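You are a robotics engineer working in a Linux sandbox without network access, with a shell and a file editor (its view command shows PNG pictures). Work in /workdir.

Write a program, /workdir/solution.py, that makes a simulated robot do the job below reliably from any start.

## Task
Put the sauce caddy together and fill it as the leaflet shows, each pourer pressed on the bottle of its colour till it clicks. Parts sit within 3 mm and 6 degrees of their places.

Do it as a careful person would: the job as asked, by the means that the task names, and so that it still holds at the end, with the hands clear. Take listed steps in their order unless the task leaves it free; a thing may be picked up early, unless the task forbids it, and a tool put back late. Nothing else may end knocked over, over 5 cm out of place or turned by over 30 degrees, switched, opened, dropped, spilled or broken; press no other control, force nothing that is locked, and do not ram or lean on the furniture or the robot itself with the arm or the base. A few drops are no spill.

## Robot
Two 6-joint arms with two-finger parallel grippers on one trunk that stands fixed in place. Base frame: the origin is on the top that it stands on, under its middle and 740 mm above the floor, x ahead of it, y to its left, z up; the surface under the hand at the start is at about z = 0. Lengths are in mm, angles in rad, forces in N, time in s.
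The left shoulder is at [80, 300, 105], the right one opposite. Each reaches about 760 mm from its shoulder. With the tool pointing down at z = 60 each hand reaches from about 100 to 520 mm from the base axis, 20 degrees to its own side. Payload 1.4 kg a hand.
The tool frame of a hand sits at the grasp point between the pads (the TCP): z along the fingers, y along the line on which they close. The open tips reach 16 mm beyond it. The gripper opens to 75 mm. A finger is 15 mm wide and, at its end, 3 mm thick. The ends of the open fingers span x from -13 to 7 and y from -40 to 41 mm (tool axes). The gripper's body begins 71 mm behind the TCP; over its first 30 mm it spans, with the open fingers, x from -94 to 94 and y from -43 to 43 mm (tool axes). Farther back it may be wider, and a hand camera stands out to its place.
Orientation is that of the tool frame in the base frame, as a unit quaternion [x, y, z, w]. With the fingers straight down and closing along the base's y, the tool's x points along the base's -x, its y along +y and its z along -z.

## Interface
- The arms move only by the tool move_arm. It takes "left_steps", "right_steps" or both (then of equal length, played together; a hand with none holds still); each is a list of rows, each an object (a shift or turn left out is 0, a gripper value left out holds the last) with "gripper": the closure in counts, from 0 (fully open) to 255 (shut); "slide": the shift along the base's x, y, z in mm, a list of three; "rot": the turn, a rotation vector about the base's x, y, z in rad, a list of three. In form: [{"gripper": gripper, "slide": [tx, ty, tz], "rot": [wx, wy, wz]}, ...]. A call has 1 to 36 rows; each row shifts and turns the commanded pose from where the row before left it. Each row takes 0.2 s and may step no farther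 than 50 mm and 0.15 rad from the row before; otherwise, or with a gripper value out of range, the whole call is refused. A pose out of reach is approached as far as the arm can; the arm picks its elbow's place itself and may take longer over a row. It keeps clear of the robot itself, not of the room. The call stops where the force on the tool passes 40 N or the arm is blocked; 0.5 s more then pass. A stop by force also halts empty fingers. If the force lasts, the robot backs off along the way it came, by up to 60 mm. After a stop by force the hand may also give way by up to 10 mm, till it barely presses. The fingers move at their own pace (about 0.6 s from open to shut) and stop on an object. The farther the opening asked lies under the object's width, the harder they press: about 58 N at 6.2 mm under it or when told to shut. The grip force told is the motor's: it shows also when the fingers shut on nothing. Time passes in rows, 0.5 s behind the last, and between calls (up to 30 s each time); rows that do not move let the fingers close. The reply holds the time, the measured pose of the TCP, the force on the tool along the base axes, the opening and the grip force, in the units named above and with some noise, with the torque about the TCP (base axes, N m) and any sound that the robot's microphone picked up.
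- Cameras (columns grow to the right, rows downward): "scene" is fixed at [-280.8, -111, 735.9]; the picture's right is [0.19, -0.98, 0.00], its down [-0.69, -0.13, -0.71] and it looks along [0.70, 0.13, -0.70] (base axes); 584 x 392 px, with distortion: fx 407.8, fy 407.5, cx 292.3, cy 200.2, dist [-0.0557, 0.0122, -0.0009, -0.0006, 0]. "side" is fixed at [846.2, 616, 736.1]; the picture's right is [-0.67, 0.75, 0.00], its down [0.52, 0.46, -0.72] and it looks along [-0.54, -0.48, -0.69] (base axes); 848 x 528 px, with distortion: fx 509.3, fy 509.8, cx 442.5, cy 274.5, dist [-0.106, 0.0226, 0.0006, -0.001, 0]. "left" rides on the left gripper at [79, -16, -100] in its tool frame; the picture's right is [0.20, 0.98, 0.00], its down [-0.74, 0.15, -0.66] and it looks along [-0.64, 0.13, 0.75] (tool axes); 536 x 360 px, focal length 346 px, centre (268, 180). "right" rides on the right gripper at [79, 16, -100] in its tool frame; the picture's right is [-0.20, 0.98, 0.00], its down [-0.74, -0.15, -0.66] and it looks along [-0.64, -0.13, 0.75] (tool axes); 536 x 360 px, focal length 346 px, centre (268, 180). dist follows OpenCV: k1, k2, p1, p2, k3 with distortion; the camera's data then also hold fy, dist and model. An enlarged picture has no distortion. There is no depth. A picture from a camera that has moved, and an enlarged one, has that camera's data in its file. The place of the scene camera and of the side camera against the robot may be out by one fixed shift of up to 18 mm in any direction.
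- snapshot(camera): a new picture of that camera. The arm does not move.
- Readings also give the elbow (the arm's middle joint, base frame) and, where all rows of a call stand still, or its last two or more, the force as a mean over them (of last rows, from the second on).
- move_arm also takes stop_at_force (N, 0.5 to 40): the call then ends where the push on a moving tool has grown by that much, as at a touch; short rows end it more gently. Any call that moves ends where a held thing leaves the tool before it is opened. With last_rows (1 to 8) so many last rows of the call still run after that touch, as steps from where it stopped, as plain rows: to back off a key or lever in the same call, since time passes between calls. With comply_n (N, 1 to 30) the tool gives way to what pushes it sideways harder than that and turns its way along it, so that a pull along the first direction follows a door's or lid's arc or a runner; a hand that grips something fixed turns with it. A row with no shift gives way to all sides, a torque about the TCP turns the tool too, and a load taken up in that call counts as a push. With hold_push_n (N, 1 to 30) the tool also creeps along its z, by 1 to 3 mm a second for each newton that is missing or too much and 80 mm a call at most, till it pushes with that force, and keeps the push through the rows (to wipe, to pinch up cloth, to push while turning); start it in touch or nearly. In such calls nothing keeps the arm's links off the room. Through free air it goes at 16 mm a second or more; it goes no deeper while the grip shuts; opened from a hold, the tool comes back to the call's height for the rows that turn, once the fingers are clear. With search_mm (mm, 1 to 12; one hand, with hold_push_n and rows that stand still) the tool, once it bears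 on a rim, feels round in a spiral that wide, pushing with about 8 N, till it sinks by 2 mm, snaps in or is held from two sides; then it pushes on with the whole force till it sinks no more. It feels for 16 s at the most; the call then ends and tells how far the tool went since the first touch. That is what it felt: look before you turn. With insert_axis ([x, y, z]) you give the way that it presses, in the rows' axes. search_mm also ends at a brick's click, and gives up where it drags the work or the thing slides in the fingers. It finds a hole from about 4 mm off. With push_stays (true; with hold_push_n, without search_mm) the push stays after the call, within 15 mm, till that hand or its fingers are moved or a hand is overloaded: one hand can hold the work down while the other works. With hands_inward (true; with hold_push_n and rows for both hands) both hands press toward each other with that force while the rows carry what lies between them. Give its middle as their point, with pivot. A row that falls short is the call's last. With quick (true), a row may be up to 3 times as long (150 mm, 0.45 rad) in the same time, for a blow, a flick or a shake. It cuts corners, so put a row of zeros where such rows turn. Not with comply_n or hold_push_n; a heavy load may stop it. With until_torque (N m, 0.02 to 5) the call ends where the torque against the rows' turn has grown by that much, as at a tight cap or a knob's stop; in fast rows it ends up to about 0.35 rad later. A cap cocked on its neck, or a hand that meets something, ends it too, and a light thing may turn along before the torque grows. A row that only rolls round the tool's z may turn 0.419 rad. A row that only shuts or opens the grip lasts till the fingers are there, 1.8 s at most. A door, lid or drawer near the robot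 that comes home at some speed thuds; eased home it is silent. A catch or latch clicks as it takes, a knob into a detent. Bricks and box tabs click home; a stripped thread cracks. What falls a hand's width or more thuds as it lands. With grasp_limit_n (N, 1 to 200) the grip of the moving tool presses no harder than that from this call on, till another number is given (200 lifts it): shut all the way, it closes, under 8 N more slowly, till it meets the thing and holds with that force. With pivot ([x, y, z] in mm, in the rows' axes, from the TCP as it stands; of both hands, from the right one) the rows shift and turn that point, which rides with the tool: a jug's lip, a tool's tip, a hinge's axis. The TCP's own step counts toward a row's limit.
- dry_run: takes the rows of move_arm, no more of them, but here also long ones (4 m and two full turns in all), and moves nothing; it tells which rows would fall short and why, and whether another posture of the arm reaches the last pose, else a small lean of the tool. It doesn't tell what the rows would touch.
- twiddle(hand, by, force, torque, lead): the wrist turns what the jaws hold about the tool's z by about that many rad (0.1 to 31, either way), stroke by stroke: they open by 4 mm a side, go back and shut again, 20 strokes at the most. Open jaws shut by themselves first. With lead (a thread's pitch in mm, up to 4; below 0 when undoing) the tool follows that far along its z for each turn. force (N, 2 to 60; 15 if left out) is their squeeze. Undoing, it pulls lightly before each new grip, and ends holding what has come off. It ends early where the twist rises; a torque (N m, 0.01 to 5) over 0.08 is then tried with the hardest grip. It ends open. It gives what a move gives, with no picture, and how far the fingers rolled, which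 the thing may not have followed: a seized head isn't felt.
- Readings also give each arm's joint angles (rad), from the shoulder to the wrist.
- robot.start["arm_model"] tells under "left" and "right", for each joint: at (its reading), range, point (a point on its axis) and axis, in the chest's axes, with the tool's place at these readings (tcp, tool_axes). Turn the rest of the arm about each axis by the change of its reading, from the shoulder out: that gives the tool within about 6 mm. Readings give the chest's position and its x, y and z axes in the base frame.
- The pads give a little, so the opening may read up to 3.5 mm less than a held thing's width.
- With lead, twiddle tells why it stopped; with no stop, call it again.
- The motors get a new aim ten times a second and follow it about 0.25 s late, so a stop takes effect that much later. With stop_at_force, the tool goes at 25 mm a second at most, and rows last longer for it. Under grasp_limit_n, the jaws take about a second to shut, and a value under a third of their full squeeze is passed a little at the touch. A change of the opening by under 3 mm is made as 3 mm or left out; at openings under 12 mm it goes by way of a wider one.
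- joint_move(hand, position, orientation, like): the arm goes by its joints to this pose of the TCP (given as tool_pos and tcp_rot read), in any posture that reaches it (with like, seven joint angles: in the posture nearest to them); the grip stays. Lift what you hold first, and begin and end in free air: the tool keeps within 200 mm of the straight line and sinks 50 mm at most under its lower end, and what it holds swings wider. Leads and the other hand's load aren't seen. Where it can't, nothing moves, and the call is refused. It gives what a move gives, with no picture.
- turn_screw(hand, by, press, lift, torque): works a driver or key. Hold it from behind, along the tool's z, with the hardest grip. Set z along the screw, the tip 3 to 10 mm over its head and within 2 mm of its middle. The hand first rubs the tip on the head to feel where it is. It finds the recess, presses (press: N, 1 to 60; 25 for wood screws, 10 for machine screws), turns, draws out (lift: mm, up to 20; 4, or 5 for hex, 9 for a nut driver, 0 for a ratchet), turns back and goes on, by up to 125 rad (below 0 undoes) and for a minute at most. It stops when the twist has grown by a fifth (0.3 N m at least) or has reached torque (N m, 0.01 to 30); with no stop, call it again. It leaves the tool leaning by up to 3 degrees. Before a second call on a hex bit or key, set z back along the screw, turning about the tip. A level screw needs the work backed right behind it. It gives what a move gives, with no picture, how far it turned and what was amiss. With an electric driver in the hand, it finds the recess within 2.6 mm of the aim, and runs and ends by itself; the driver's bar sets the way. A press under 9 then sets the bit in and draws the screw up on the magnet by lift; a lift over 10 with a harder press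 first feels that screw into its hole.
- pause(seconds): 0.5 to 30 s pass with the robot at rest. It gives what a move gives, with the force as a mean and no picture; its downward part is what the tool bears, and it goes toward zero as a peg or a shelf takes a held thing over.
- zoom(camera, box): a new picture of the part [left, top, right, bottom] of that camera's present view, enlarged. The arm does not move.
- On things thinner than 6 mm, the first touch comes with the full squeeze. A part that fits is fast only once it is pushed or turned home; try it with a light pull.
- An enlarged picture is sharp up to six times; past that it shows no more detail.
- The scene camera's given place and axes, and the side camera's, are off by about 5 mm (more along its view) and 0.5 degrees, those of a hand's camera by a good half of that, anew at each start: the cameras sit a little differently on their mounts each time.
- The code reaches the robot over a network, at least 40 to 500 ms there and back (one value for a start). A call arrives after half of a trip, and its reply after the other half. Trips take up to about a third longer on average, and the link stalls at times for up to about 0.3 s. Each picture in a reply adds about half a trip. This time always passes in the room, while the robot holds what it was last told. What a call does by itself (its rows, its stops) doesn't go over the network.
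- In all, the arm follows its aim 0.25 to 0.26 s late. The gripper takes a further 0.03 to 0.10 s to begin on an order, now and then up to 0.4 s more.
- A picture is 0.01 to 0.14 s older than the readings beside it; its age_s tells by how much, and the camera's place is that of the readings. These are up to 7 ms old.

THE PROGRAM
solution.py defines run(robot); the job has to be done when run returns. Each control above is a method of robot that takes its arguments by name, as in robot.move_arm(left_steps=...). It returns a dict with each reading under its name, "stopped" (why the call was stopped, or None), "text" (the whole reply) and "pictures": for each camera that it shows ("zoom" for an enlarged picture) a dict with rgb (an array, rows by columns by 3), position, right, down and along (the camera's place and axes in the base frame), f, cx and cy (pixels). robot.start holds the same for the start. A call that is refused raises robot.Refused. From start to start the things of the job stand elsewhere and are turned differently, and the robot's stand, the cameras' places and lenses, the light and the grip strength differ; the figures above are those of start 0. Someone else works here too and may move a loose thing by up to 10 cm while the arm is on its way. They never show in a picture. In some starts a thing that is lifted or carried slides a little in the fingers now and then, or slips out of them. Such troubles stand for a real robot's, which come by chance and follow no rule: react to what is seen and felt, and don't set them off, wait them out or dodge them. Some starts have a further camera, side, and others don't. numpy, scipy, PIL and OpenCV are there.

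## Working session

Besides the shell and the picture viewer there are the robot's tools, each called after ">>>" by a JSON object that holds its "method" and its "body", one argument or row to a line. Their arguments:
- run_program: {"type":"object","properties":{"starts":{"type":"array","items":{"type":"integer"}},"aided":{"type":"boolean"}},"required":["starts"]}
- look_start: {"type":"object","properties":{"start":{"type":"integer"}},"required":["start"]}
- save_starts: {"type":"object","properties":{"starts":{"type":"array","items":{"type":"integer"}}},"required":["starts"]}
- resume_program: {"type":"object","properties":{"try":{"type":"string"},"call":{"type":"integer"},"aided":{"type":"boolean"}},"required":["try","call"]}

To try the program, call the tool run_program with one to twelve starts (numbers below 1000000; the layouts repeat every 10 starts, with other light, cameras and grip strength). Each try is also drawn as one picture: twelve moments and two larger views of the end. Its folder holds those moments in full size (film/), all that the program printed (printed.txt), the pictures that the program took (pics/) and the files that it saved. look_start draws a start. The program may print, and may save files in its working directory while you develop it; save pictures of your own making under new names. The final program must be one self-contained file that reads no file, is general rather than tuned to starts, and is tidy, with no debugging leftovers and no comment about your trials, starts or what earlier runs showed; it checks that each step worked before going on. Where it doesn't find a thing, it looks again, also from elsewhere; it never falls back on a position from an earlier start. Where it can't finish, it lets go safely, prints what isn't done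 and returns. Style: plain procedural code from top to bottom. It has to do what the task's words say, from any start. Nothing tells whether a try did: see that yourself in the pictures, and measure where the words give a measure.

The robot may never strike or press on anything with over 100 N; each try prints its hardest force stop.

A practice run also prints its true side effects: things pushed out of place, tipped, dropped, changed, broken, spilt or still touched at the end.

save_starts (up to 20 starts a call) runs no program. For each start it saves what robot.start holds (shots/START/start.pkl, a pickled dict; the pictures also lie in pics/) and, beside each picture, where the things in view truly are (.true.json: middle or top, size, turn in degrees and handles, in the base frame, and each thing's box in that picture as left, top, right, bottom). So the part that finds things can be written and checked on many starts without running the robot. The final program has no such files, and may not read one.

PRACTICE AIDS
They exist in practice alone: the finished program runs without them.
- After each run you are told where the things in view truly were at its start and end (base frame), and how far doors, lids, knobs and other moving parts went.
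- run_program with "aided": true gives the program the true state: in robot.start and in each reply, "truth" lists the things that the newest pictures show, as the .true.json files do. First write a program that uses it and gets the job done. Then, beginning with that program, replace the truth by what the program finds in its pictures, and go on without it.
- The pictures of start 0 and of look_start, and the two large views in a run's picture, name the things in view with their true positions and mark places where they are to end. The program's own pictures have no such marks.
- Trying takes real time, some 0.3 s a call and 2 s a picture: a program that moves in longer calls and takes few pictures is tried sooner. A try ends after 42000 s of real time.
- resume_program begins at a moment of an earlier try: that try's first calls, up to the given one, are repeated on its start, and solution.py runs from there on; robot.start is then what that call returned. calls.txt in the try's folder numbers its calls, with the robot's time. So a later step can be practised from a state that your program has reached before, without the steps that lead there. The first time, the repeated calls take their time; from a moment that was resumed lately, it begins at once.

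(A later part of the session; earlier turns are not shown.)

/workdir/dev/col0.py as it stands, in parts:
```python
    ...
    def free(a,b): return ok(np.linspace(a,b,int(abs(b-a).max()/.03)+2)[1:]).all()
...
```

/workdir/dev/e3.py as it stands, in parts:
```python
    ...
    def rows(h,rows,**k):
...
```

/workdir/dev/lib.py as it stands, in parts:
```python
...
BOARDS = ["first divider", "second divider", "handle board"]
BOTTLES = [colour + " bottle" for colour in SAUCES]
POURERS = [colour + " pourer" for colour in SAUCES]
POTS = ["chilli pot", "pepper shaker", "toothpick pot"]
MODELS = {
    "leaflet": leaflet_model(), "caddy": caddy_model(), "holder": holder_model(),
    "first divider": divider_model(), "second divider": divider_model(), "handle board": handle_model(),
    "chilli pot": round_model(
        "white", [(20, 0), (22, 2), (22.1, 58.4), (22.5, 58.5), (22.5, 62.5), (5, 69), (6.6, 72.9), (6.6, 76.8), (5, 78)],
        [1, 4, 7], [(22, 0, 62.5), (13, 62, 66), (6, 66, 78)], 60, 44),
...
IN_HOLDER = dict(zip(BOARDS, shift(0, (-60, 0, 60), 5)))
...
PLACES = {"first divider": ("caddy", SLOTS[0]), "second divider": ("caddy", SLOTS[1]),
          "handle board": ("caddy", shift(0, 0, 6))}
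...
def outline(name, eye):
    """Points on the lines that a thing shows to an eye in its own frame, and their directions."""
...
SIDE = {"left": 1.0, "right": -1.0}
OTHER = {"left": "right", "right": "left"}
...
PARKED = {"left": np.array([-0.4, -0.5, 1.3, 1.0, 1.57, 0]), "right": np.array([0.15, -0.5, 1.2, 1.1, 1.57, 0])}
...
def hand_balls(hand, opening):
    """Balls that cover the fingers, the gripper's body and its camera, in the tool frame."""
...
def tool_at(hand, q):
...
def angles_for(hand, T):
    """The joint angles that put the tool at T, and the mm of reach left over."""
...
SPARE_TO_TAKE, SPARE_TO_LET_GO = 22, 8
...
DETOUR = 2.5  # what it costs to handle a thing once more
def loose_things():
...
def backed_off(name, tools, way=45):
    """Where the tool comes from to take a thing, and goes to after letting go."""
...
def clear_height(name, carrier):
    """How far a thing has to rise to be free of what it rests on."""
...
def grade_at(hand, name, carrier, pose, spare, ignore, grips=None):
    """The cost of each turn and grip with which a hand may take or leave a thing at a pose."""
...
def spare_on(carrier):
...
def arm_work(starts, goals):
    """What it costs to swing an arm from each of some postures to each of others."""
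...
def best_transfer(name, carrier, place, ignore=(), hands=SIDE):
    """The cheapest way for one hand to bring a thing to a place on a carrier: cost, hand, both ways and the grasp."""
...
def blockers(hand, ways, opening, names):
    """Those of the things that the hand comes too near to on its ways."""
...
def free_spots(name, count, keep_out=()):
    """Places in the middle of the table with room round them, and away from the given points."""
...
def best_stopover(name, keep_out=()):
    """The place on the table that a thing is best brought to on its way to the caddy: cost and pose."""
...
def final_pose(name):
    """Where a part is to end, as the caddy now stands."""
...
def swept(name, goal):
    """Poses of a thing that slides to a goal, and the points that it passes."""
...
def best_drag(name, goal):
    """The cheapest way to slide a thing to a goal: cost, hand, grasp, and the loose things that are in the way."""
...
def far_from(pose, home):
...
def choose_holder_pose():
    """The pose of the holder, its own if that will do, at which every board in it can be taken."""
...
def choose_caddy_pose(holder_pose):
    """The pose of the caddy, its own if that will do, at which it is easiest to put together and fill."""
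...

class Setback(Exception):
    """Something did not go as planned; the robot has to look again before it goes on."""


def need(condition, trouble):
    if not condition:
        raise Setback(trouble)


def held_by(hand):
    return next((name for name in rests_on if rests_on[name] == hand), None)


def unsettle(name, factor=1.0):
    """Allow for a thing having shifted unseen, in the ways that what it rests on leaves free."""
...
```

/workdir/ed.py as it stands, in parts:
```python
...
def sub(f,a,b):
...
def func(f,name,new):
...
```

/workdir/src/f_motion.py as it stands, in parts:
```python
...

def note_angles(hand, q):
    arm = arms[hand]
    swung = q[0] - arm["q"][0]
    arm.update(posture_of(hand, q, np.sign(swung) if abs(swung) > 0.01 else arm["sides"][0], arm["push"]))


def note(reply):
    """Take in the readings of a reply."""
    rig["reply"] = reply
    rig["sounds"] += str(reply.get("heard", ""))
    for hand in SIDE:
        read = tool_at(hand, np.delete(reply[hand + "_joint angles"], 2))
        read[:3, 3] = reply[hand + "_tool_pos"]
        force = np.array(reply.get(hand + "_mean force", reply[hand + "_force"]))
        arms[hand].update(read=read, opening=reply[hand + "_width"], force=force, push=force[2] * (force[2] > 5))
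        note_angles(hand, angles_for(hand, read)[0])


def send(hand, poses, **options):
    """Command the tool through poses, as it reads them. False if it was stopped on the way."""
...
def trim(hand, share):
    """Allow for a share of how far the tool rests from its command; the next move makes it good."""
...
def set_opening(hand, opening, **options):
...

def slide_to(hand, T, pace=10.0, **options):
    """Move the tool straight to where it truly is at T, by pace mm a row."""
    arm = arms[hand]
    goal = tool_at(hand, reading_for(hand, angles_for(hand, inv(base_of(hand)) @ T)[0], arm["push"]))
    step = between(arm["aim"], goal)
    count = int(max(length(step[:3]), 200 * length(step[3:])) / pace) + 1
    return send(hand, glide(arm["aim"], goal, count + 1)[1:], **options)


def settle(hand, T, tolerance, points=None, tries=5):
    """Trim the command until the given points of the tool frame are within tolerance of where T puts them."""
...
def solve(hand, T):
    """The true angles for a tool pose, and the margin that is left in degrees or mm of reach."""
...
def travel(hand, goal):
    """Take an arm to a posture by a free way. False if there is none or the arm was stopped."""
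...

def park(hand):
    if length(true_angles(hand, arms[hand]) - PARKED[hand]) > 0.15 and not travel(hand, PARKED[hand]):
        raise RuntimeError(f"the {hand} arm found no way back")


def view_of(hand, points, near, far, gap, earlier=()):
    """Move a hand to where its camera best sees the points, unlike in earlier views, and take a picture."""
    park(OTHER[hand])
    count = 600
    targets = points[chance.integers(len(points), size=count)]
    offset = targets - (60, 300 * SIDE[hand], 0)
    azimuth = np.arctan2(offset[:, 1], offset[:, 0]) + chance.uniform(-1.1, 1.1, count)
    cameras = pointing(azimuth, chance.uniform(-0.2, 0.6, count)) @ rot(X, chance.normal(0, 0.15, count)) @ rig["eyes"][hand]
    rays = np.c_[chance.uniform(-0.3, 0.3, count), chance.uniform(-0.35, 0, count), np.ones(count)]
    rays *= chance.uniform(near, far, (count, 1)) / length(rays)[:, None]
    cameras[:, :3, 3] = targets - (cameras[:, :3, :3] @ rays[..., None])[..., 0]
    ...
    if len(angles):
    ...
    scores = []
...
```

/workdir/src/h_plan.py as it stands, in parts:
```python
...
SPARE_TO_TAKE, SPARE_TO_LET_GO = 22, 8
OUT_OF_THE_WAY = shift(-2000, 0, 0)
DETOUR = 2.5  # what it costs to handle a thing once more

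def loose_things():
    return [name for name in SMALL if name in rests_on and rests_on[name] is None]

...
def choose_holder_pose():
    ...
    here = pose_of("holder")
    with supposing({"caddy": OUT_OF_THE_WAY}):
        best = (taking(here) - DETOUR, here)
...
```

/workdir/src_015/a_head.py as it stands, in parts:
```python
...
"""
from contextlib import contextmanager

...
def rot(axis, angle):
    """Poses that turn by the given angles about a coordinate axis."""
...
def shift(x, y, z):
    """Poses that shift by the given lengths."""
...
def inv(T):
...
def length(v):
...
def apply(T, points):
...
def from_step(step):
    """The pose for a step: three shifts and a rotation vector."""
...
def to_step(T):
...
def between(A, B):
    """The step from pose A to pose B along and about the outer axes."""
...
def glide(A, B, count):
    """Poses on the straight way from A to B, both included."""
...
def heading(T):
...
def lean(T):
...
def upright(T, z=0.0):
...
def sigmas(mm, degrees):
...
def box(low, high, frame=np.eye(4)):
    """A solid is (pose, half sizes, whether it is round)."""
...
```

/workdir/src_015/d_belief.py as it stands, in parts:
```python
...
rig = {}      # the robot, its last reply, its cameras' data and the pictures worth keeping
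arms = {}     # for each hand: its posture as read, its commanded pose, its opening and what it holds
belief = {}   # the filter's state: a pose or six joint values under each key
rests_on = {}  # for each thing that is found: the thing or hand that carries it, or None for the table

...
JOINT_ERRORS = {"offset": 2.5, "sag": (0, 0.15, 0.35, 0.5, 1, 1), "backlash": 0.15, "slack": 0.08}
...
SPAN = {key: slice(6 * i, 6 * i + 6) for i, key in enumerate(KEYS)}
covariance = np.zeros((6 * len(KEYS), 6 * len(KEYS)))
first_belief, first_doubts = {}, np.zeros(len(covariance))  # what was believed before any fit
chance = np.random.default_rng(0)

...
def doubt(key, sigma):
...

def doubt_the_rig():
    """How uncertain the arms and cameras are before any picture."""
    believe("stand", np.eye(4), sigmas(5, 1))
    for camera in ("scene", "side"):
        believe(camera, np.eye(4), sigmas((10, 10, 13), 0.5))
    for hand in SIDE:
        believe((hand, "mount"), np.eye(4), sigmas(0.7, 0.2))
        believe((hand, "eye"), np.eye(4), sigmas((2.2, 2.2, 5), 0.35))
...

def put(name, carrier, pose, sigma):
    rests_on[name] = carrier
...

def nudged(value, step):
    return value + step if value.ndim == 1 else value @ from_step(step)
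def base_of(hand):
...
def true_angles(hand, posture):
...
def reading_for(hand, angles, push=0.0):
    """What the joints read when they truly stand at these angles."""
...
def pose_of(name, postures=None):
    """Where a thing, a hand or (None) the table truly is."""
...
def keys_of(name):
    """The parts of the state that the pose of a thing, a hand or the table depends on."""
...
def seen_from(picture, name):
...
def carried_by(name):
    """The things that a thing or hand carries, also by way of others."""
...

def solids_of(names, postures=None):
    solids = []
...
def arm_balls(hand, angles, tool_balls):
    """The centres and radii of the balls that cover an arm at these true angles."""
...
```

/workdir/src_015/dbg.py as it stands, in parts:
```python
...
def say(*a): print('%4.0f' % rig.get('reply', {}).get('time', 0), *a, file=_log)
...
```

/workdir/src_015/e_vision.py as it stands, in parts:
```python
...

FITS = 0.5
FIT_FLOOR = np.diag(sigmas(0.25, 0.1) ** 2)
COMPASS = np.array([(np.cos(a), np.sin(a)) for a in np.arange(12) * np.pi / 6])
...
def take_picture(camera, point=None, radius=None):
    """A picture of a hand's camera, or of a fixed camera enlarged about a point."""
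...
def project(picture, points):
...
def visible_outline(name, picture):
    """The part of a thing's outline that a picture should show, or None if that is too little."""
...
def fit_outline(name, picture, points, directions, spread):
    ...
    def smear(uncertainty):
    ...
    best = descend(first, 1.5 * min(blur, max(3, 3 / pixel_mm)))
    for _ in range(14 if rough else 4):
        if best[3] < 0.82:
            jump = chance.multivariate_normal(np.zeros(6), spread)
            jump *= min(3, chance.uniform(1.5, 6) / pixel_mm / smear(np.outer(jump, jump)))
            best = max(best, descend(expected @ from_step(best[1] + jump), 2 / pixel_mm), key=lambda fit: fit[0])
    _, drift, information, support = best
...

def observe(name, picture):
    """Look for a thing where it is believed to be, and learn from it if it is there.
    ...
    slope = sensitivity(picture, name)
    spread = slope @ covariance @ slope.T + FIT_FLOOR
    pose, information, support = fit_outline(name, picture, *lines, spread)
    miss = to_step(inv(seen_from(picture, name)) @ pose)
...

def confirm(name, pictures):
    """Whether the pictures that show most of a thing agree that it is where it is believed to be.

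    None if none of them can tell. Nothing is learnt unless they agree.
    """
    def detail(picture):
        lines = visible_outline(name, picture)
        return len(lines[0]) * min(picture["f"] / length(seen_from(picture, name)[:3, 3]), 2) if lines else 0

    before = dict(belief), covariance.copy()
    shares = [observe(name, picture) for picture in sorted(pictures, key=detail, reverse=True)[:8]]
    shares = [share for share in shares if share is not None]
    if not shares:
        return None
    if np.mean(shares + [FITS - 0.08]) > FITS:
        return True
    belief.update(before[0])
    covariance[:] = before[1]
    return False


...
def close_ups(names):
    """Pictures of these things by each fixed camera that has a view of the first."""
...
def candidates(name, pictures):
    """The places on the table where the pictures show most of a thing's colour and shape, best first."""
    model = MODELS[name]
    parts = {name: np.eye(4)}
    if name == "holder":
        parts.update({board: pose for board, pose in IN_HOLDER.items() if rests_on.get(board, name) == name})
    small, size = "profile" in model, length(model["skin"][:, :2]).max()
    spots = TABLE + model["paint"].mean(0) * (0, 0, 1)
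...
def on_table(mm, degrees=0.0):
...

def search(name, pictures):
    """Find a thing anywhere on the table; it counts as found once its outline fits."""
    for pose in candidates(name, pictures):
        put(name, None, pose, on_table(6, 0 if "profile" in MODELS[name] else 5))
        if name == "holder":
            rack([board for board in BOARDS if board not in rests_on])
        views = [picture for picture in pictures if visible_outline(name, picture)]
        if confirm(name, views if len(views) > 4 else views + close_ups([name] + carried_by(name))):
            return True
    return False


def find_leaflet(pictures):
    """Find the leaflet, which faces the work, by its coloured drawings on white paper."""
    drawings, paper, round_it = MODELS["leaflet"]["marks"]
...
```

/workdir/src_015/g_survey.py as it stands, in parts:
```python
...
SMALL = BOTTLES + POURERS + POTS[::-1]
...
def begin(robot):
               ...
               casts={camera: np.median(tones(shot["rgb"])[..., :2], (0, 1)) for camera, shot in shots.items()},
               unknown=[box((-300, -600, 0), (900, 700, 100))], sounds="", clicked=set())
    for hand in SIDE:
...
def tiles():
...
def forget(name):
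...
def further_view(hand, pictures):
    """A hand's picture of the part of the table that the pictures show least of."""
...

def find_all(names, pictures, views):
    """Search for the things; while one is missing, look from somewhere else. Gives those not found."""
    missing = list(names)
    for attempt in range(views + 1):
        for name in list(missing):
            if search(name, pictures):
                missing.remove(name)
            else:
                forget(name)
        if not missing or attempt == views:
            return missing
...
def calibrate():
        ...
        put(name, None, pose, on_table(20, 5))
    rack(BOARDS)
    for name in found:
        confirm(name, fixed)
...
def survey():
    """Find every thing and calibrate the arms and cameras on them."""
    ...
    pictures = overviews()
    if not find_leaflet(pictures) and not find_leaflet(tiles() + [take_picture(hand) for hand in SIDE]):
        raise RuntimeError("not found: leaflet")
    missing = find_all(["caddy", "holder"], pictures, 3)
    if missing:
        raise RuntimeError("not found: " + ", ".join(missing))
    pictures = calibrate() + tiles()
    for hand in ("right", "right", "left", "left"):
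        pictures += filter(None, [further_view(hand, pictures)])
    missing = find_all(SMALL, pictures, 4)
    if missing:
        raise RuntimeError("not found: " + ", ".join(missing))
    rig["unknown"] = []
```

```bash
cd /workdir && cat > e_tmp.py <<'E'
from ed import *
# belief
sub('d_belief.py','''def put(name, carrier, pose, sigma):''','''def remember():
    return dict(belief), covariance.copy()


def recall(state):
    belief.update(state[0])
    covariance[:] = state[1]


def put(name, carrier, pose, sigma):''')
sub('d_belief.py','''def solids_of(names''','''def held_by(hand):
    return next((name for name in rests_on if rests_on[name] == hand), None)


def solids_of(names''')
# vision
sub('e_vision.py','FITS = 0.5\n','FITS, FITS_WELL = 0.5, 0.75\n')
sub('e_vision.py','''    for _ in range(14 if rough else 4):
        if best[3] < 0.82:
            jump = chance.multivariate_normal(np.zeros(6), spread)
            jump *= min(3, chance.uniform(1.5, 6) / pixel_mm / smear(np.outer(jump, jump)))
''','''    for _ in range(24 if rough else 4):
        if best[3] < 0.82:
            jump = chance.multivariate_normal(np.zeros(6), spread)
            jump *= min(3, chance.uniform(1.5, np.clip(blur * pixel_mm, 6, 10)) / pixel_mm / smear(np.outer(jump, jump)))
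''')
sub('e_vision.py','''def observe(name, picture):''','''def fit_noise(name, picture, points):
    """The covariance that every fit has; a thing's distance shows only in its size."""
    middle = points.mean(0)
    depth = np.r_[0.15 * (middle - inv(seen_from(picture, name))[:3, 3]) / length(points - middle).mean(), 0, 0, 0]
    return FIT_FLOOR + np.outer(depth, depth)


def observe(name, picture):''')
sub('e_vision.py','''    spread = slope @ covariance @ slope.T + FIT_FLOOR
    pose, information''','''    spread = slope @ covariance @ slope.T + fit_noise(name, picture, lines[0])
    pose, information''')
func('e_vision.py','confirm','''
def confirm(name, pictures):
    """How well the pictures that show most of a thing agree that it is where it is believed to be.

    Gives the share of its outline that fits; 0 if they don't agree, and then nothing is learnt; None if none can tell.
    """
    def detail(picture):
        lines = visible_outline(name, picture)
        return len(lines[0]) * min(picture["f"] / length(seen_from(picture, name)[:3, 3]), 2) if lines else 0

    before = remember()
    shares = [observe(name, picture) for picture in sorted(pictures, key=detail, reverse=True)[:8]]
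    shares = [share for share in shares if share is not None]
    if not shares:
        return None
    if np.mean(shares + [FITS - 0.08]) > FITS:
        return np.mean(shares)
    recall(before)
    return 0.0
''')
# motion
sub('f_motion.py','''def note_angles(hand, q):''','''class Setback(Exception):
    """Something did not go as planned; the robot has to look again before it goes on."""


def need(condition, trouble):
    if not condition:
        raise Setback(trouble)


def note_angles(hand, q):''')
sub('f_motion.py','''        force = np.array(reply.get(hand + "_mean force", reply[hand + "_force"]))
        arms[hand].update(read=read, opening=reply[hand + "_width"], force=force, push=force[2] * (force[2] > 5))
''','''        force = np.array(reply.get(hand + "_mean force", reply[hand + "_force"]))
        arms[hand].update(read=read, opening=reply[hand + "_width"], force=force)
        arms[hand]["push"] = force[2] * (hand == rig["pressing"] and force[2] > 1.5)
''')
func('f_motion.py','slide_to','''
def slide_to(hand, T, pace=10.0, push=0.0, rest=0, **options):
    """Move the tool straight to where it truly is at T under an upward push, by pace mm a row, and rest for some rows."""
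    arm = arms[hand]
    goal = tool_at(hand, reading_for(hand, angles_for(hand, inv(base_of(hand)) @ T)[0], push))
    step = between(arm["aim"], goal)
    count = int(max(length(step[:3]), 250 * length(step[3:])) / pace) + 1
    return send(hand, [*glide(arm["aim"], goal, count + 1)[1:]] + rest * [goal], **options)
''')
func('f_motion.py','park','''
def park(hand):
    """Fold an arm out of the way, unless it holds something."""
    if not held_by(hand) and length(true_angles(hand, arms[hand]) - PARKED[hand]) > 0.15:
        need(travel(hand, PARKED[hand]), f"the {hand} arm found no way back")
''')
sub('f_motion.py','''    """Move a hand to where its camera best sees the points, unlike in earlier views, and take a picture."""
    park(OTHER[hand])
''','''    """Move an empty hand to where its camera best sees the points, unlike in earlier views, and take a picture."""
    if held_by(hand):
        return None
    park(OTHER[hand])
''')
sub('g_survey.py','sounds="", clicked=set())','sounds="", pressing=None, clicked=set(), doubtful=set())')
sub('g_survey.py','''    if not find_leaflet(pictures) and not find_leaflet(tiles() + [take_picture(hand) for hand in SIDE]):
        raise RuntimeError("not found: leaflet")
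    missing = find_all(["caddy", "holder"], pictures, 3)
    if missing:
        raise RuntimeError("not found: " + ", ".join(missing))
''','''    need(find_leaflet(pictures) or find_leaflet(tiles() + [take_picture(hand) for hand in SIDE]), "the leaflet was not found")
    missing = find_all(["caddy", "holder"], pictures, 3)
    need(not missing, "not found: " + ", ".join(missing))
''')
sub('g_survey.py','''    missing = find_all(SMALL, pictures, 4)
    if missing:
        raise RuntimeError("not found: " + ", ".join(missing))
''','''    missing = find_all(SMALL, pictures, 4)
    need(not missing, "not found: " + ", ".join(missing))
''')
E
python3 e_tmp.py && cat > src/i_skills.py <<'E'
# ------------------------------------------------------------------ checking things

def unsettle(name, factor=1.0):
    """Allow for a thing having shifted unseen, in the ways that what it rests on leaves free."""
    carrier, is_round = rests_on[name], "profile" in MODELS[name]
    if carrier in SIDE:
        leeway = sigmas((0.6, 0.1, 0.6), (0.1, 0.7, 0.1))
    elif name in BOARDS:
        leeway = sigmas((0.7, 0.2, 0.4), (0.5, 0.4, 0.2))
    elif carrier in BOTTLES:
        leeway = sigmas((0.2, 0.2, 1), (0.5, 0.5, 0)) * (name not in rig["clicked"])
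    else:
        leeway = on_table(1, 0 if is_round else 0.5)
    doubt(name, factor * leeway)


def check(name, pictures):
    """Whether a thing is about where it is believed to be; None if the pictures can't tell.

    While it fits poorly it is given ever more leeway, and the best fit is kept.
    """
    before = remember()
    best = (0.0, before)
    for level, factor in enumerate((0.2, 1.5, 5, 12)):
        recall(before)
        unsettle(name, factor)
        share = confirm(name, pictures)
        if share is None:
            return None
        if share - 0.03 * level > best[0]:
            best = (share - 0.03 * level, remember())
        if best[0] > FITS_WELL - 0.03 * level:
            break
    recall(best[1])
    return best[0] > 0


def look(hand, names, thorough=False):
    """Check things with a hand's camera, and with the others too if need be. True if none of them is amiss."""
    pictures = [take_picture(hand)]
    if thorough:
        pictures += close_ups(names) + [take_picture(OTHER[hand])] * (not is_parked(OTHER[hand]))
    amiss = set()
    for name in names:
        verdict = check(name, pictures)
        if not verdict and not thorough:
            verdict = check(name, pictures + close_ups([name]))
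        if verdict is not None and not verdict:
            amiss.add(name)
    rig["doubtful"] |= amiss
    return not amiss


def closer_view(hand, name, earlier=()):
    """A picture of a thing from near by."""
    pose = pose_of(name)
    points = apply(pose, outline(name, inv(pose)[:3] @ (60, 300 * SIDE[hand], 500, 1))[0][::3])
    return view_of(hand, points, 170, 380, 30, earlier)


# ------------------------------------------------------------------ handling things

def take_hold(name, hand, grasp, squeeze):
    """Close a hand on a thing; the grasp is the tool's pose in the thing's frame."""
    carrier, width = rests_on[name], MODELS[name]["grip"]
    park(OTHER[hand])
    set_opening(hand, min(75, width + spare_on(carrier)))
    need(travel(hand, solve(hand, backed_off(name, pose_of(name) @ grasp))[0]), f"no way to the {name}")
    unsettle(name)
    need(look(hand, [other for other in (carrier, name) if other], name in BOARDS), f"the {name} is not where it was")
    slide_to(hand, backed_off(name, pose_of(name) @ grasp))
    reached = slide_to(hand, pose_of(name) @ grasp, 5, stop_at_force=12)
    if reached:
        settle(hand, pose_of(name) @ grasp, 0.6)
        set_opening(hand, 0, grasp_limit_n=squeeze)
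    say('gripped', name, 'width', arms[hand]['opening'], 'force', rig['reply'][hand + '_grasp_force'])
    if not (reached and width - 5 < arms[hand]["opening"] < width + 3):
        rig["doubtful"].add(name)
        let_go(name, hand, width)
        raise Setback(f"the fingers missed the {name}")


def let_go(name, hand, width):
    set_opening(hand, min(75, width + spare_on(rests_on[name])))
    slide_to(hand, backed_off(name, pose_of(hand)), 8)


def pick_up(name, hand, tool, grasp, height):
    """Take a thing with the tool at this pose, and lift it."""
    turn = inv(pose_of(name)) @ tool @ inv(grasp)
    take_hold(name, hand, turn @ grasp, 40 if name in BOTTLES + POTS else 200)
    off = to_step(grasp @ inv(pose_of(hand)) @ pose_of(name) @ turn) * (1, 0, 1, 0, 1, 0)
    put(name, hand, inv(grasp) @ from_step(off), sigmas((0.6, 0.5, 0.6), (0.3, 0.3, 0.4)))
    need(slide_to(hand, shift(0, 0, height) @ pose_of(hand), 6), f"the {name} did not come up")


def tool_over(name, carrier, place, height, aside=(0, 0)):
    """The pose of the tool that has the thing in it this high above a place on a carrier."""
    return shift(*aside, height) @ pose_of(carrier) @ place @ inv(belief[name])


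def height_over(name, carrier, place):
    return pose_of(name)[2, 3] - (pose_of(carrier) @ place)[2, 3]


def steady(name, carrier, place, height, tries=5, aside=(0, 0)):
    """Trim the command until the foot of a held thing is right above its place. Gives what is left, in tolerances."""
    skin, tolerance = MODELS[name]["skin"], 0.4 if name in BOARDS else 0.5 if name in POURERS else 0.7
    foot = apply(belief[name], skin[skin[:, 2] == 0])
    return settle(rests_on[name], tool_over(name, carrier, place, height, aside), tolerance, foot, tries) / tolerance


def line_up(name, carrier, place, height, aside=(0, 0), looks=4):
    """Hold a thing above its place, and correct until the cameras see it there."""
    hand, names = rests_on[name], keys_of(carrier)[::-1] + [name] + carried_by(name)
    for other in names:
        unsettle(other, 1 if other == name else 0.5)
    for attempt in range(looks):
        need(look(hand, names, carrier is not None), f"the {name} or its place is not where it was")
        if attempt and steady(name, carrier, place, height, 0, aside) < 1.5:
            return
        need(slide_to(hand, tool_over(name, carrier, place, height, aside), 5), f"the {name} met something")
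        steady(name, carrier, place, height, 5, aside)


def lead_in(name, carrier, place):
    """Carry a thing to its place and lower it till it is a few mm short of its seat."""
    hand, clear = rests_on[name], clear_height(name, carrier)
    outwards = pose_of("caddy")[:2, 1] * (0 if carrier is None or name in BOARDS else -8 if name in POTS else 8)
    need(travel(hand, solve(hand, tool_over(name, carrier, place, clear + 14, outwards))[0]), f"no way for the {name}")
    for attempt in range(8):
        play = (0.6 if name in BOARDS else 1.5) * np.sqrt(max(attempt - 1, 0))
        aside = play * np.array([np.cos(2.4 * attempt), np.sin(2.4 * attempt)])
        line_up(name, carrier, place, clear + 4, aside, 4 if name in BOARDS + POURERS else 1)
        relative('lined', name, carrier, place)
        slide_to(hand, tool_over(name, carrier, place, 4, aside), 5, stop_at_force=7)
        relative('lowered', name, carrier, place)
        need(arms[hand]["opening"] > 3, f"the {name} slipped out")
        if height_over(name, carrier, place) < 7.5:
            return
        slide_to(hand, tool_over(name, carrier, place, clear + 6), 5)
        if attempt % 3 == 0:
            closer_view(OTHER[hand], name)
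    raise Setback(f"the {name} does not go in")


def bear_down(name, carrier, place, depth, change):
    """Command a held thing this far below its seat, for a push that is expected to change by so many N.

    The tool is kept upright and yields to what pushes it sideways.
    """
    hand = rests_on[name]
    arm = arms[hand]
    moved = slide_to(hand, tool_over(name, carrier, place, -depth), 2, max(0.0, arm["push"] + change), 2)
    relative('press %.0f' % depth, name, carrier, place)
    if moved:
        trim(hand, np.array([0.3, 0.3, 0, 0.6, 0.6, 0.6]))
        arm["aim"] = shift(*np.clip(-0.3 * arm["force"][:2], -1.5, 1.5), 0) @ arm["aim"]
    return moved


def press_on(name, carrier, place):
    """Press a pourer straight onto its bottle till it clicks, and ease off again. True if it clicked."""
    hand, depth = rests_on[name], -1.0
    arm = arms[hand]
    rig.update(sounds="", pressing=hand)
    while "snap" not in rig["sounds"] and arm["push"] < 35 and depth < 40:
        step = 2 if arm["push"] < 28 else 1
        depth += step
        if not bear_down(name, carrier, place, depth, 1.5 * step * (arm["push"] > 0)):
            break
    for _ in range(8):
        if arm["push"] < 2.5:
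            break
        depth -= np.clip(arm["push"] / 2, 1.5, 4)
        bear_down(name, carrier, place, depth, -6)
    rig["pressing"] = None
    return "snap" in rig["sounds"]


def set_down(name, carrier, place):
    """Lower a held thing the last few mm onto its seat, let go, and see that it stays."""
    hand = rests_on[name]
    if carrier == "caddy" and name not in BOARDS:
        slide_to(hand, tool_over(name, carrier, place, 2.5), 3, stop_at_force=6)
        line_up(name, carrier, place, 2.5, looks=1)
    slide_to(hand, tool_over(name, carrier, place, -1.5 if name in BOARDS else -0.7), 2, stop_at_force=6)
    need(arms[hand]["opening"] > 3, f"the {name} slipped out")
    relative('seated', name, carrier, place)
    off = to_step(inv(pose_of(carrier) @ place) @ pose_of(name))
    put(name, carrier, place if name in BOARDS else place @ shift(*off[:2], 0), np.zeros(6))
    for other in keys_of(name):
        unsettle(other, 0.5 if other == "caddy" else 1)
    let_go(name, hand, arms[hand]["opening"] + 1)
    need(look(hand, keys_of(name)[::-1] + carried_by(name), carrier is not None), f"the {name} did not stay")
    relative('placed', name, carrier, place)


def nearest_turn(name, carrier, place):
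    """A place for a round thing, turned as the thing now is."""
    return place @ rot(Z, heading(inv(pose_of(carrier) @ place) @ pose_of(name)))


def fasten(name, bottle, place):
    """Click a held pourer onto its bottle; then lift the bottle a little by it and set it back in the middle of its cell."""
    hand = rests_on[name]
    if not press_on(name, bottle, place):
        slide_to(hand, tool_over(name, bottle, place, 25), 4)
        unsettle(bottle, 3)
        raise Setback(f"the {name} did not click")
    rig["clicked"].add(name)
    put(bottle, hand, belief[name] @ inv(PLACES[name][1]), sigmas((0.7, 0.7, 0.7), (0.7, 0.7, 0)))
    put(name, bottle, PLACES[name][1], sigmas(0.2, 0.2))
    set_down(bottle, "caddy", nearest_turn(bottle, *PLACES[bottle]))


def deliver(name, carrier, place):
    """Bring the thing in a hand to a place on a carrier, turned as suits the arm best."""
    hand = rests_on[name]
    costs, ways = grade_at(hand, name, carrier, pose_of(carrier) @ place, SPARE_TO_LET_GO, (), inv(belief[name])[None])
    costs = costs[:, 0] + arm_work(solve(hand, ways[:, 0, 0])[0], true_angles(hand, arms[hand])[None])[:, 0]
    need(costs.min() < np.inf, f"the {name} can't be set down as it is held")
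    place = place @ MODELS[name]["turns"][costs.argmin()]
    lead_in(name, carrier, place)
    if carrier in BOTTLES:
        fasten(name, carrier, place)
    else:
        set_down(name, carrier, place)


def transfer(name, carrier, place):
    cost, hand, take, _, grasp = best_transfer(name, carrier, place)
    need(cost < np.inf, f"the {name} is out of reach")
    say('plan', name, hand, 'cost %.1f tilt %.0f' % (cost, 180 - np.degrees(lean(grasp))), grasp[:3, 3])
    in_its_cell = name not in BOARDS and carrier == rests_on[name] == "caddy" and length(between(place, belief[name])[:3]) < 10
    pick_up(name, hand, take[0], grasp, 2.5 if in_its_cell else clear_height(name, rests_on[name]) + 10)
    if in_its_cell:
        set_down(name, carrier, nearest_turn(name, carrier, place))
    else:
        deliver(name, carrier, place)


def put_aside(name, keep_out=()):
    spot = best_stopover(name, keep_out)[1]
    need(spot is not None, f"no room for the {name}")
    transfer(name, None, spot)


def hand_points(hand, ways, opening):
    """The low points of an arm on its ways."""
    points = arm_balls(hand, solve(hand, ways)[0].reshape(-1, 6), hand_balls(hand, opening))[0].reshape(-1, 3)
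    return points[points[:, 2] < 150]


def drag(name, goal):
    """Slide the caddy or the holder over the table, after clearing its way."""
    cost, hand, grasp, others = best_drag(name, goal)
    need(cost < np.inf, f"the {name} can't be moved")
    poses, passed = swept(name, goal)
    say('plan drag', name, hand, 'cost %.1f' % cost, others, between(pose_of(name), goal) * [1, 1, 1, 57, 57, 57])
    for other in others:
        put_aside(other, np.vstack([passed, hand_points(hand, poses @ grasp, 30)]))
    take_hold(name, hand, grasp, 200)
    grip = inv(pose_of(name)) @ pose_of(hand)
    arrived = all(slide_to(hand, shift(0, 0, 1) @ pose @ grip, 8) for pose in glide(pose_of(name), goal, 7)[1:])
    put(name, None, upright(pose_of(hand) @ inv(grip)), on_table(1.5, 1.5))
    let_go(name, hand, MODELS[name]["grip"])
    need(look(hand, [name], True) and arrived, f"the {name} did not follow")


E
cat > src/z_run.py <<'E'
# ------------------------------------------------------------------ the job

def misplacement(name):
    """How far a part is from its place, as a share of what is allowed."""
    carrier, place = PLACES[name]
    if rests_on.get(name) != carrier:
        return np.inf
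    if name in POURERS:
        return 0.0 if name in rig["clicked"] else np.inf
    offs = to_step(inv(place @ MODELS[name]["turns"]) @ belief[name])
    off = offs[length(offs[:, 3:]).argmin()]
    return max(length(off[:3]) / 3, np.degrees(length(off[3:] if name in BOARDS else off[3:5])) / 6)


def put_down(name):
    """Get rid of a held thing: a board goes back into the holder, the rest onto the table."""
    if name in BOARDS:
        return deliver(name, "holder", IN_HOLDER[name])
    spots = free_spots(name, 20)
    costs = [grade_at(rests_on[name], name, None, spot, SPARE_TO_TAKE, (), inv(belief[name])[None])[0].min() for spot in spots]
    need(len(spots), f"no room for the {name}")
    return deliver(name, None, spots[np.argmin(costs)])


def advance(name):
    """Take the next step that brings a part to its place."""
    carrier, place = PLACES[name]
    for hand in SIDE:
        held = held_by(hand)
        if held:
            ready = held == name or held == carrier
            fits = ready and grade_at(hand, held, PLACES[held][0], final_pose(held), SPARE_TO_LET_GO, (), inv(belief[held])[None])[0].min() < np.inf
            return deliver(held, *PLACES[held]) if fits else put_down(held)
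    need(name in rests_on and carrier in rests_on, f"the {name} was not found")
    cost = best_transfer(name, carrier, place)[0]
    if cost > DETOUR:
        free_cost, hand, take, leave, _ = best_transfer(name, carrier, place, loose_things())
        if free_cost + DETOUR < cost:
            ways, opening = np.stack([take, leave]), MODELS[name]["grip"] + SPARE_TO_TAKE
            others = blockers(hand, ways, opening, [other for other in loose_things() if other != name])
            if others and free_cost + DETOUR * len(others) < cost:
                return put_aside(others[0], hand_points(hand, ways, opening))
        if name not in BOARDS:
            relay_cost, spot = best_stopover(name)
            if relay_cost + DETOUR / 2 < cost:
                return transfer(name, None, spot)
    return transfer(name, carrier, place)


def still_there(name, pictures):
    """Check a thing, and if it seems to be gone, again from near by."""
    verdict = check(name, pictures)
    if verdict or verdict is None and name not in rig["doubtful"]:
        return True
    views = close_ups([name])
    for hand in sorted(SIDE, key=lambda hand: -SIDE[hand] * pose_of(name)[1, 3]):
        views += filter(None, [closer_view(hand, name)])
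        if check(name, views):
            return True
    return False


def recover():
    """Find out how things stand after a setback."""
    rig["pressing"] = None
    for hand in SIDE:
        held = held_by(hand)
        if held and arms[hand]["opening"] < 3:
            forget(held)
        tool = pose_of(hand)
        if tool[2, 3] < 170 and solve(hand, shift(0, 0, 50) @ tool)[1] > 1:
            slide_to(hand, shift(0, 0, 50) @ tool)
    for hand in SIDE:
        park(hand)
    pictures = tiles() + [take_picture(hand) for hand in SIDE]
    for name in MODELS:
        if name in rests_on and name != "leaflet" and (rests_on[name] is None or name in rig["doubtful"]):
            if not still_there(name, pictures) and rests_on[name] not in SIDE:
                forget(name)
    rig["doubtful"].clear()
    rig["unknown"] = [OVER_THE_TABLE]
    find_all([name for name in ["caddy", "holder"] + SMALL if name not in rests_on], pictures, 3)
    rig["unknown"] = []


def keep_trying(amiss, step):
    """Repeat a step till little is amiss, and look again after each setback."""
    trouble, shaken = "it did not come right", False
    for attempt in range(12):
        try:
            if shaken:
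                recover()
            shaken = False
            if amiss() < (0.6 if attempt < 4 else 0.85):
                return
            step()
        except (Setback, rig["robot"].Refused) as setback:
            say('SETBACK', setback)
            trouble, shaken = str(setback), True
    raise Setback(trouble)


def slide_over(name, goal):
    keep_trying(lambda: length(between(pose_of(name), goal) * (1, 1, 0, 0, 0, 100)) / 20, lambda: drag(name, goal))


def fit(name):
    keep_trying(lambda: misplacement(name), lambda: advance(name))


def inspect():
    """Look at the filled caddy from several sides. Gives the parts that are not well in their places."""
    for hand in SIDE:
        park(hand)
    pictures = close_ups(["caddy", *PLACES])
    tops = np.vstack([apply(pose_of(name), MODELS[name]["skin"][-8:]) for name in PLACES]) + (0, 0, 3)
    for hand in ("right", "right", "left", "left"):
        pictures += filter(None, [view_of(hand, tops, 200, 380, 30, pictures)])
    for name in ["caddy", *PLACES]:
        unsettle(name, 0.5)
        check(name, pictures)
    return [name for name in PLACES if misplacement(name) > 0.8]


def assemble():
    survey()
    holder_home = pose_of("holder")
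    holder_pose = choose_holder_pose()
    slide_over("caddy", choose_caddy_pose(holder_pose))
    slide_over("holder", holder_pose)
    for name in PLACES:
        fit(name)
        if name in POURERS:
            fit(PLACES[name][0])
        if name == BOARDS[-1] and far_from(pose_of("holder"), holder_home):
            slide_over("holder", holder_home)
    for _ in range(3):
        astray = inspect()
        say('INSPECT', astray, [round(3 * misplacement(name), 1) for name in PLACES])
        if not astray:
            break
        for name in astray:
            fit(name)


def withdraw(hand):
    """Set down what a hand may still hold, and park it."""
    held = held_by(hand)
    if held:
        with suppress(Setback, rig["robot"].Refused):
            put_down(held)
    if held_by(hand):
        slide_to(hand, shift(0, 0, -pose_of(held)[2, 3] - 10) @ pose_of(hand), 5, stop_at_force=6)
        put(held, None, pose_of(held), on_table(5))
        let_go(held, hand, arms[hand]["opening"])
    with suppress(Setback):
        park(hand)


def run(robot):
    begin(robot)
    try:
        assemble()
    except (Setback, robot.Refused) as trouble:
        print("Gave up:", trouble)
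    for hand in sorted(SIDE, key=lambda hand: not held_by(hand)):
        withdraw(hand)
    left = [name for name in PLACES if misplacement(name) > 1]
    print("Not done: " + ", ".join(left) if left else "The caddy is put together and filled.")
E
cat > e_tmp.py <<'E'
from ed import *
sub('a_head.py','import contextmanager','import contextmanager, suppress')
sub('g_survey.py','unknown=[box((-300, -600, 0), (900, 700, 100))]','unknown=[OVER_THE_TABLE]')
sub('g_survey.py','TILES = ','OVER_THE_TABLE = box((-300, -600, 0), (900, 700, 100))  # where things that are not yet found may stand\nTILES = ')
func('f_motion.py','park','''
def is_parked(hand):
    return length(true_angles(hand, arms[hand]) - PARKED[hand]) < 0.15


def park(hand):
    """Fold an arm out of the way, unless it holds something."""
    if not held_by(hand) and not is_parked(hand):
        need(travel(hand, PARKED[hand]), f"the {hand} arm found no way back")
''')
sub('i_skills.py','''        pictures += close_ups(names) + [take_picture(OTHER[hand])] * (not is_parked(OTHER[hand]))
''','''        pictures += close_ups(names) + ([] if is_parked(OTHER[hand]) else [take_picture(OTHER[hand])])
''')
E
python3 e_tmp.py; grep -n "in_sight(picture, points)" src/f_motion.py
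```

```text
283:        scores.append(in_sight(picture, points).mean() * (0.3 + novelty) / (1 + 0.08 * length(option - arms[hand]["q"])))
```

```bash
cd /workdir && cat > e_tmp.py <<'E'
from ed import *
func('d_belief.py','doubt','''
def doubt(key, sigma, frame=np.eye(4)):
    """Add to the uncertainty of one part of the state, along and about the axes of a frame."""
    steps = to_step(frame @ from_step(np.diag(sigma)) @ inv(frame))
    covariance[SPAN[key], SPAN[key]] += steps.T @ steps
''')
sub('d_belief.py','''def nudged(value, step):''','''def lose(name):
    """A thing that is not found counts as far below the table, out of everything's way."""
    put(name, None, upright(pose_of(name), NOWHERE[2, 3]), np.zeros(6))


def is_lost(name):
    return pose_of(name)[2, 3] < NOWHERE[2, 3] / 2


def nudged(value, step):''')
sub('d_belief.py','chance = np.random','NOWHERE = shift(0, 0, -5000)\nchance = np.random')
sub('d_belief.py','# for each thing that is found: the','# for each thing: the')
sub('e_vision.py','''    parts = {name: np.eye(4)}
    if name == "holder":
        parts.update({board: pose for board, pose in IN_HOLDER.items() if rests_on.get(board, name) == name})
''','''    parts = {part: inv(pose_of(name)) @ pose_of(part) for part in [name] + carried_by(name)}
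''')
func('e_vision.py','search','''
def search(name, pictures):
    """Find a lost thing anywhere on the table; it counts as found once its outline fits."""
    last = pose_of(name)
    for pose in candidates(name, pictures):
        if (name == "caddy" or not carried_by(name)) and np.cos(heading(pose) - heading(last)) < 0:
            pose = pose @ rot(Z, np.pi)
        put(name, None, pose, on_table(6, 0 if "profile" in MODELS[name] else 5))
        views = [picture for picture in pictures if visible_outline(name, picture)]
        if confirm(name, views if len(views) > 4 else views + close_ups([name] + carried_by(name))):
            return True
    put(name, None, last, np.zeros(6))
    return False
''')
func('e_vision.py','rack','''
def rack():
    for board, place in IN_HOLDER.items():
        put(board, "holder", place, sigmas((2, 0.5, 0.2), (1, 0.1, 0.4)))
''')
sub('g_survey.py','    rack(BOARDS)\n','    rack()\n')
sub('g_survey.py','''    doubt_the_rig()


def draw_back''','''    doubt_the_rig()
    for name in MODELS:
        put(name, None, NOWHERE, np.zeros(6))
    rack()


def draw_back''')
func('g_survey.py','forget','')
func('g_survey.py','find_all','''
def find_all(names, pictures, views):
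    """Search for those of the things that are lost; while one is missing, look from somewhere else. Gives those not found."""
    for attempt in range(views + 1):
        missing = [name for name in names if is_lost(name) and rests_on[name] is None and not search(name, pictures)]
        if not missing or attempt == views:
            return missing
        for hand in SIDE:
            pictures += filter(None, [further_view(hand, pictures)])
''')
sub('h_plan.py','OUT_OF_THE_WAY = shift(-2000, 0, 0)\n','')
sub('h_plan.py','{"caddy": OUT_OF_THE_WAY}','{"caddy": NOWHERE}')
sub('h_plan.py','if name in rests_on and rests_on[name] is None]','if rests_on[name] is None and not is_lost(name)]')
sub('i_skills.py','''    carrier, is_round = rests_on[name], "profile" in MODELS[name]
    if carrier in SIDE:
        leeway = sigmas((0.6, 0.1, 0.6), (0.1, 0.7, 0.1))
    elif name in BOARDS:
        leeway = sigmas((0.7, 0.2, 0.4), (0.5, 0.4, 0.2))
    elif carrier in BOTTLES:
        leeway = sigmas((0.2, 0.2, 1), (0.5, 0.5, 0)) * (name not in rig["clicked"])
    else:
        leeway = on_table(1, 0 if is_round else 0.5)
    doubt(name, factor * leeway)
''','''    carrier = rests_on[name]
    if carrier in SIDE:
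        doubt(name, factor * sigmas((0.6, 0.1, 0.6), (0.1, 0.7, 0.1)), inv(belief[name]))
    elif name in BOARDS:
        doubt(name, factor * sigmas((0.7, 0.2, 0.4), (0.5, 0.4, 0.2)))
    elif name not in rig["clicked"]:
        doubt(name, factor * on_table(1, 0 if "profile" in MODELS[name] else 0.5))
''')
func('i_skills.py','closer_view','''
def closer_view(hand, name):
    """A picture of a thing from near by."""
    return view_of(hand, apply(pose_of(name), MODELS[name]["skin"]), 170, 380, 30)
''')
sub('z_run.py','if rests_on.get(name) != carrier:','if rests_on[name] != carrier:')
sub('z_run.py','need(name in rests_on and carrier in rests_on, f"the {name} was not found")','need(not is_lost(name) and not is_lost(carrier), f"the {name} or its place was not found")')
sub('z_run.py','''        views += filter(None, [closer_view(hand, name)])
        if check(name, views):
            return True
    return False''','''        views += filter(None, [closer_view(hand, name)])
        if check(name, views):
            return True
    pictures += views
    return False''')
sub('z_run.py','            forget(held)','            lose(held)')
sub('z_run.py','''        if name in rests_on and name != "leaflet" and (rests_on[name] is None or name in rig["doubtful"]):
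            if not still_there(name, pictures) and rests_on[name] not in SIDE:
                forget(name)''','''        if name != "leaflet" and not is_lost(name) and (rests_on[name] is None or name in rig["doubtful"]):
            if not still_there(name, pictures) and rests_on[name] not in SIDE and name not in rig["clicked"]:
                lose(name)''')
sub('z_run.py','find_all([name for name in ["caddy", "holder"] + SMALL if name not in rests_on], pictures, 3)','find_all(["caddy", "holder"] + SMALL, pictures, 3)')
sub('z_run.py','''    tops = np.vstack([apply(pose_of(name), MODELS[name]["skin"][-8:]) for name in PLACES]) + (0, 0, 3)
''','''    points = np.vstack([apply(pose_of(name), MODELS[name]["skin"][::3]) for name in PLACES])
''')
sub('z_run.py','view_of(hand, tops,','view_of(hand, points,')
E
python3 e_tmp.py
cat > src/dbg.py <<'E'


# ---- DEBUG HOOKS
import pickle, time, traceback, sys, os
cv2.setNumThreads(1)
np.set_printoptions(precision=1, suppress=True, linewidth=200)
_log = open('dbg.txt', 'w', buffering=1); _pics = []; _truth = {'now': [], 'all': {}}; _gap = {}
_T = {'red bottle': 'soy bottle', 'blue bottle': 'vinegar bottle', 'yellow bottle': 'oil bottle', 'holder': 'divider holder', 'first divider': 'divider', 'second divider': 'divider'}
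def say(*a): print('%4.0f' % rig.get('reply', {}).get('time', 0), *a, file=_log)
def _mid(name, P): return apply(P, np.array([[0, 0, {'leaflet': 133, 'holder': 8.5, 'pepper shaker': 39}.get(name, MODELS[name].get('skin', np.zeros((1, 3)))[:, 2].max() / 2 + (0.75 if 'bottle' in name else 0))]]))[0]
def true_pose(name):
    c = [t for t in _truth['now'] if t['name'] == _T.get(name, name)]
    if not c or is_lost(name): return None
    P = pose_of(name); mid = _mid(name, P)
    t = min(c, key=lambda t: length(np.array(t['centre']) - mid))
    if 'divider' in name and len(c) == 1 and length(mid - t['centre']) > 35: return None
    return t, mid - t['centre'], (np.degrees(heading(P)) - t['yaw'] + 180) % 360 - 180
def relative(tag, name, carrier, place):
    ideal = _mid(name, pose_of(carrier) @ place); hand = rests_on[name] if rests_on[name] in SIDE else None
    b = _mid(name, pose_of(name)) - ideal; r, c = true_pose(name), true_pose(carrier or 'caddy')
    say(tag, name, 'bel', b, 'lean %.1f' % np.degrees(lean(pose_of(name))), *(['true', b - r[1] + c[1], 'tilt', r[0]['tilt'], c[0]['tilt']] if r and c else []),
        *(['F', arms[hand]['force']] if hand else []), *(['bot', c[1] - true_pose('caddy')[1]] if 'pourer' in name and carrier and c and true_pose('caddy') else []))
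def report(names=None):
    for n in names or rests_on:
        r = true_pose(n)
        if r: say('   truth', n, 'err', r[1], '' if 'profile' in MODELS[n] else 'yaw %.1f' % r[2], 'tilt', r[0]['tilt'])
def score():
    o = []; c = true_pose('caddy')
    if not c: return
    C = shift(*c[0]['centre'][:2], 0) @ rot(Z, heading(pose_of('caddy')) - np.radians(c[2]))
    for n in PLACES:
        r = true_pose(n)
        if r: o.append('%s %.1f' % (n[:3], length(_mid(n, C @ inv(pose_of('caddy')) @ final_pose(n)) - r[0]['centre'])) + ('/%d' % r[0]['tilt'] if r[0]['tilt'] else ''))
    say('SCORE', ' '.join(o))
_take = take_picture
def take_picture(camera, point=None, radius=None):
    p = _take(camera, point, radius)
    if p:
        p['id'] = len(_pics); _pics.append(0)
        pickle.dump(dict(p, rgb=cv2.imencode('.jpg', p['rgb'][:, :, ::-1], [1, 97, cv2.IMWRITE_JPEG_SAMPLING_FACTOR, 0x111111])[1], state=(belief, covariance.astype('f4'), rests_on), clicked=rig['clicked'], call=_calls[0], truth=_truth['now']), open('p%03d.pkl' % p['id'], 'wb'))
    return p
_calls = [0]
_fit = fit_outline; _last = {}
def fit_outline(name, picture, points, directions, spread):
    r = _fit(name, picture, points, directions, spread); e = seen_from(picture, name)
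    miss = to_step(inv(e) @ r[0]); W = r[1] @ np.linalg.inv(np.eye(6) + spread @ r[1]); step = spread @ W @ miss
    _last.update(s=r[2], d=miss @ W @ miss, n=len(points), step=step * [1, 1, 1, 57.3, 57.3, 57.3], sig=np.sqrt(np.diag(spread))[:3], px=project(picture, apply(e @ from_step(step), points)), px0=project(picture, apply(e, points)))
    return r
_obs = observe; _marks = open('marks.pkl', 'wb')
def observe(name, picture):
    r = _obs(name, picture)
    if r is not None:
        say('  obs', picture['id'], picture['camera'], name, 'OK' if r > FITS else 'NO', 'sup %.2f d2 %.0f n %d' % (_last['s'], _last['d'], _last['n']), 'step', _last['step'], 'sig', _last['sig'])
        pickle.dump((picture['id'], name, r > FITS, _last['px'].astype('f4'), _last['px0'].astype('f2')), _marks); _marks.flush()
    return r
_note = note
def note(reply):
    _note(reply)
    if _gap.get('on'):
        for n in rests_on:
            r = n != 'leaflet' and true_pose(n)
            if r:
                if n in _gap and length(r[1] - _gap[n]) > 5: say('JUMP', n, _gap[n] - r[1], 'on', rests_on[n], 'at', r[0]['centre'], 'tilt', r[0]['tilt'])
                _gap[n] = r[1]
    if reply.get('stopped'): say('STOPPED', reply['stopped'].replace('the force on the tool changed by as much as was asked; the commanded pose now lies on the row\'s line, as far along as the tool got','touch'))
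    for k in reply:
        if 'sound' in k or 'reach' in k or 'heard' in k: say('KEY', k, reply[k])
def _wrap(n):
    f = globals()[n]
    def g(*a, **k):
        t = time.process_time(); say('>', n, *[x for x in a if isinstance(x, str)]); r = f(*a, **k)
        say('<', n, r if isinstance(r, (bool, float, str, np.floating)) or r is None else '', 'cpu %.1f' % (time.process_time() - t))
        if n in ('search', 'drag') : report([x for x in a if isinstance(x, str) and x in rests_on][:2])
        if n == 'survey': pickle.dump((belief, covariance, rests_on, arms), open('survey.pkl', 'wb')); say('CALLS', _calls[0]); _gap['on'] = True
        return r
    globals()[n] = g
for _n in 'find_leaflet search calibrate survey travel view_of pick_up set_down lead_in drag put_aside put_down press_on still_there lose choose_caddy_pose choose_holder_pose recover inspect'.split():
    if _n in globals(): _wrap(_n)
class _Robot:
    def __init__(s, r): s.r = r; s.start = r.start; s.Refused = r.Refused
    def __getattr__(s, n):
        def f(**k):
            reply = getattr(s.r, n)(**k); _calls[0] += 1
            if 'truth' in reply: _truth['now'] = reply['truth']
            return reply
        return f
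_run = run
def run(robot):
    _truth['now'] = robot.start.get('truth', []); robot = _Robot(robot)
    pickle.dump({k: v for k, v in robot.start.items()}, open('start.pkl', 'wb'))
    try: _run(robot)
    except Exception: say(traceback.format_exc()); print(traceback.format_exc()[-90:])
    if _truth['now']: robot.snapshot(camera='scene'); score()
    report(); say('cpu %.0f' % time.process_time())
    for h in SIDE: say(h, *['%s %s' % (e, np.degrees(belief[h, e]).round(2).tolist()) for e in JOINT_ERRORS], 'eye', to_step(belief[h, 'eye']) * [1, 1, 1, 57, 57, 57])
    for k in ('stand', 'scene', 'side'): say(k, to_step(belief[k]) * [1, 1, 1, 57, 57, 57])
    pickle.dump((belief, covariance, rests_on, rig['eyes']), open('end.pkl', 'wb'))
E
./build.sh dbg; python3 -m pyflakes solution.py 2>&1 | head; grep -n "forget\|rests_on.get\|in rests_on" src/[a-z]_*.py | cut -c1-170
```

```text
python3.13: No module named pyflakes
src/d_belief.py:157:    return [other for other in rests_on if name in keys_of(rests_on[other]) or (name, "mount") in keys_of(other)]
src/d_belief.py:161:    return next((name for name in rests_on if rests_on[name] == hand), None)
src/e_vision.py:81:    for solid in STAND + solids_of([name for name in rests_on if name not in ignore], picture["arms"]):
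src/e_vision.py:308:    solids = STAND + solids_of([other for other in rests_on if other not in [name] + carried_by(name)])
src/f_motion.py:88:    names = [name for name in rests_on if name not in ignore and name not in carried_by(hand)]
src/f_motion.py:178:    grips = [belief[name] for name in rests_on if rests_on[name] == hand]
src/h_plan.py:93:    solids = STAND + solids_of([other for other in rests_on if other != name and rests_on[other] not in SIDE])
src/h_plan.py:135:    fixed = STAND + solids_of([other for other in rests_on if other not in parts + loose])
```

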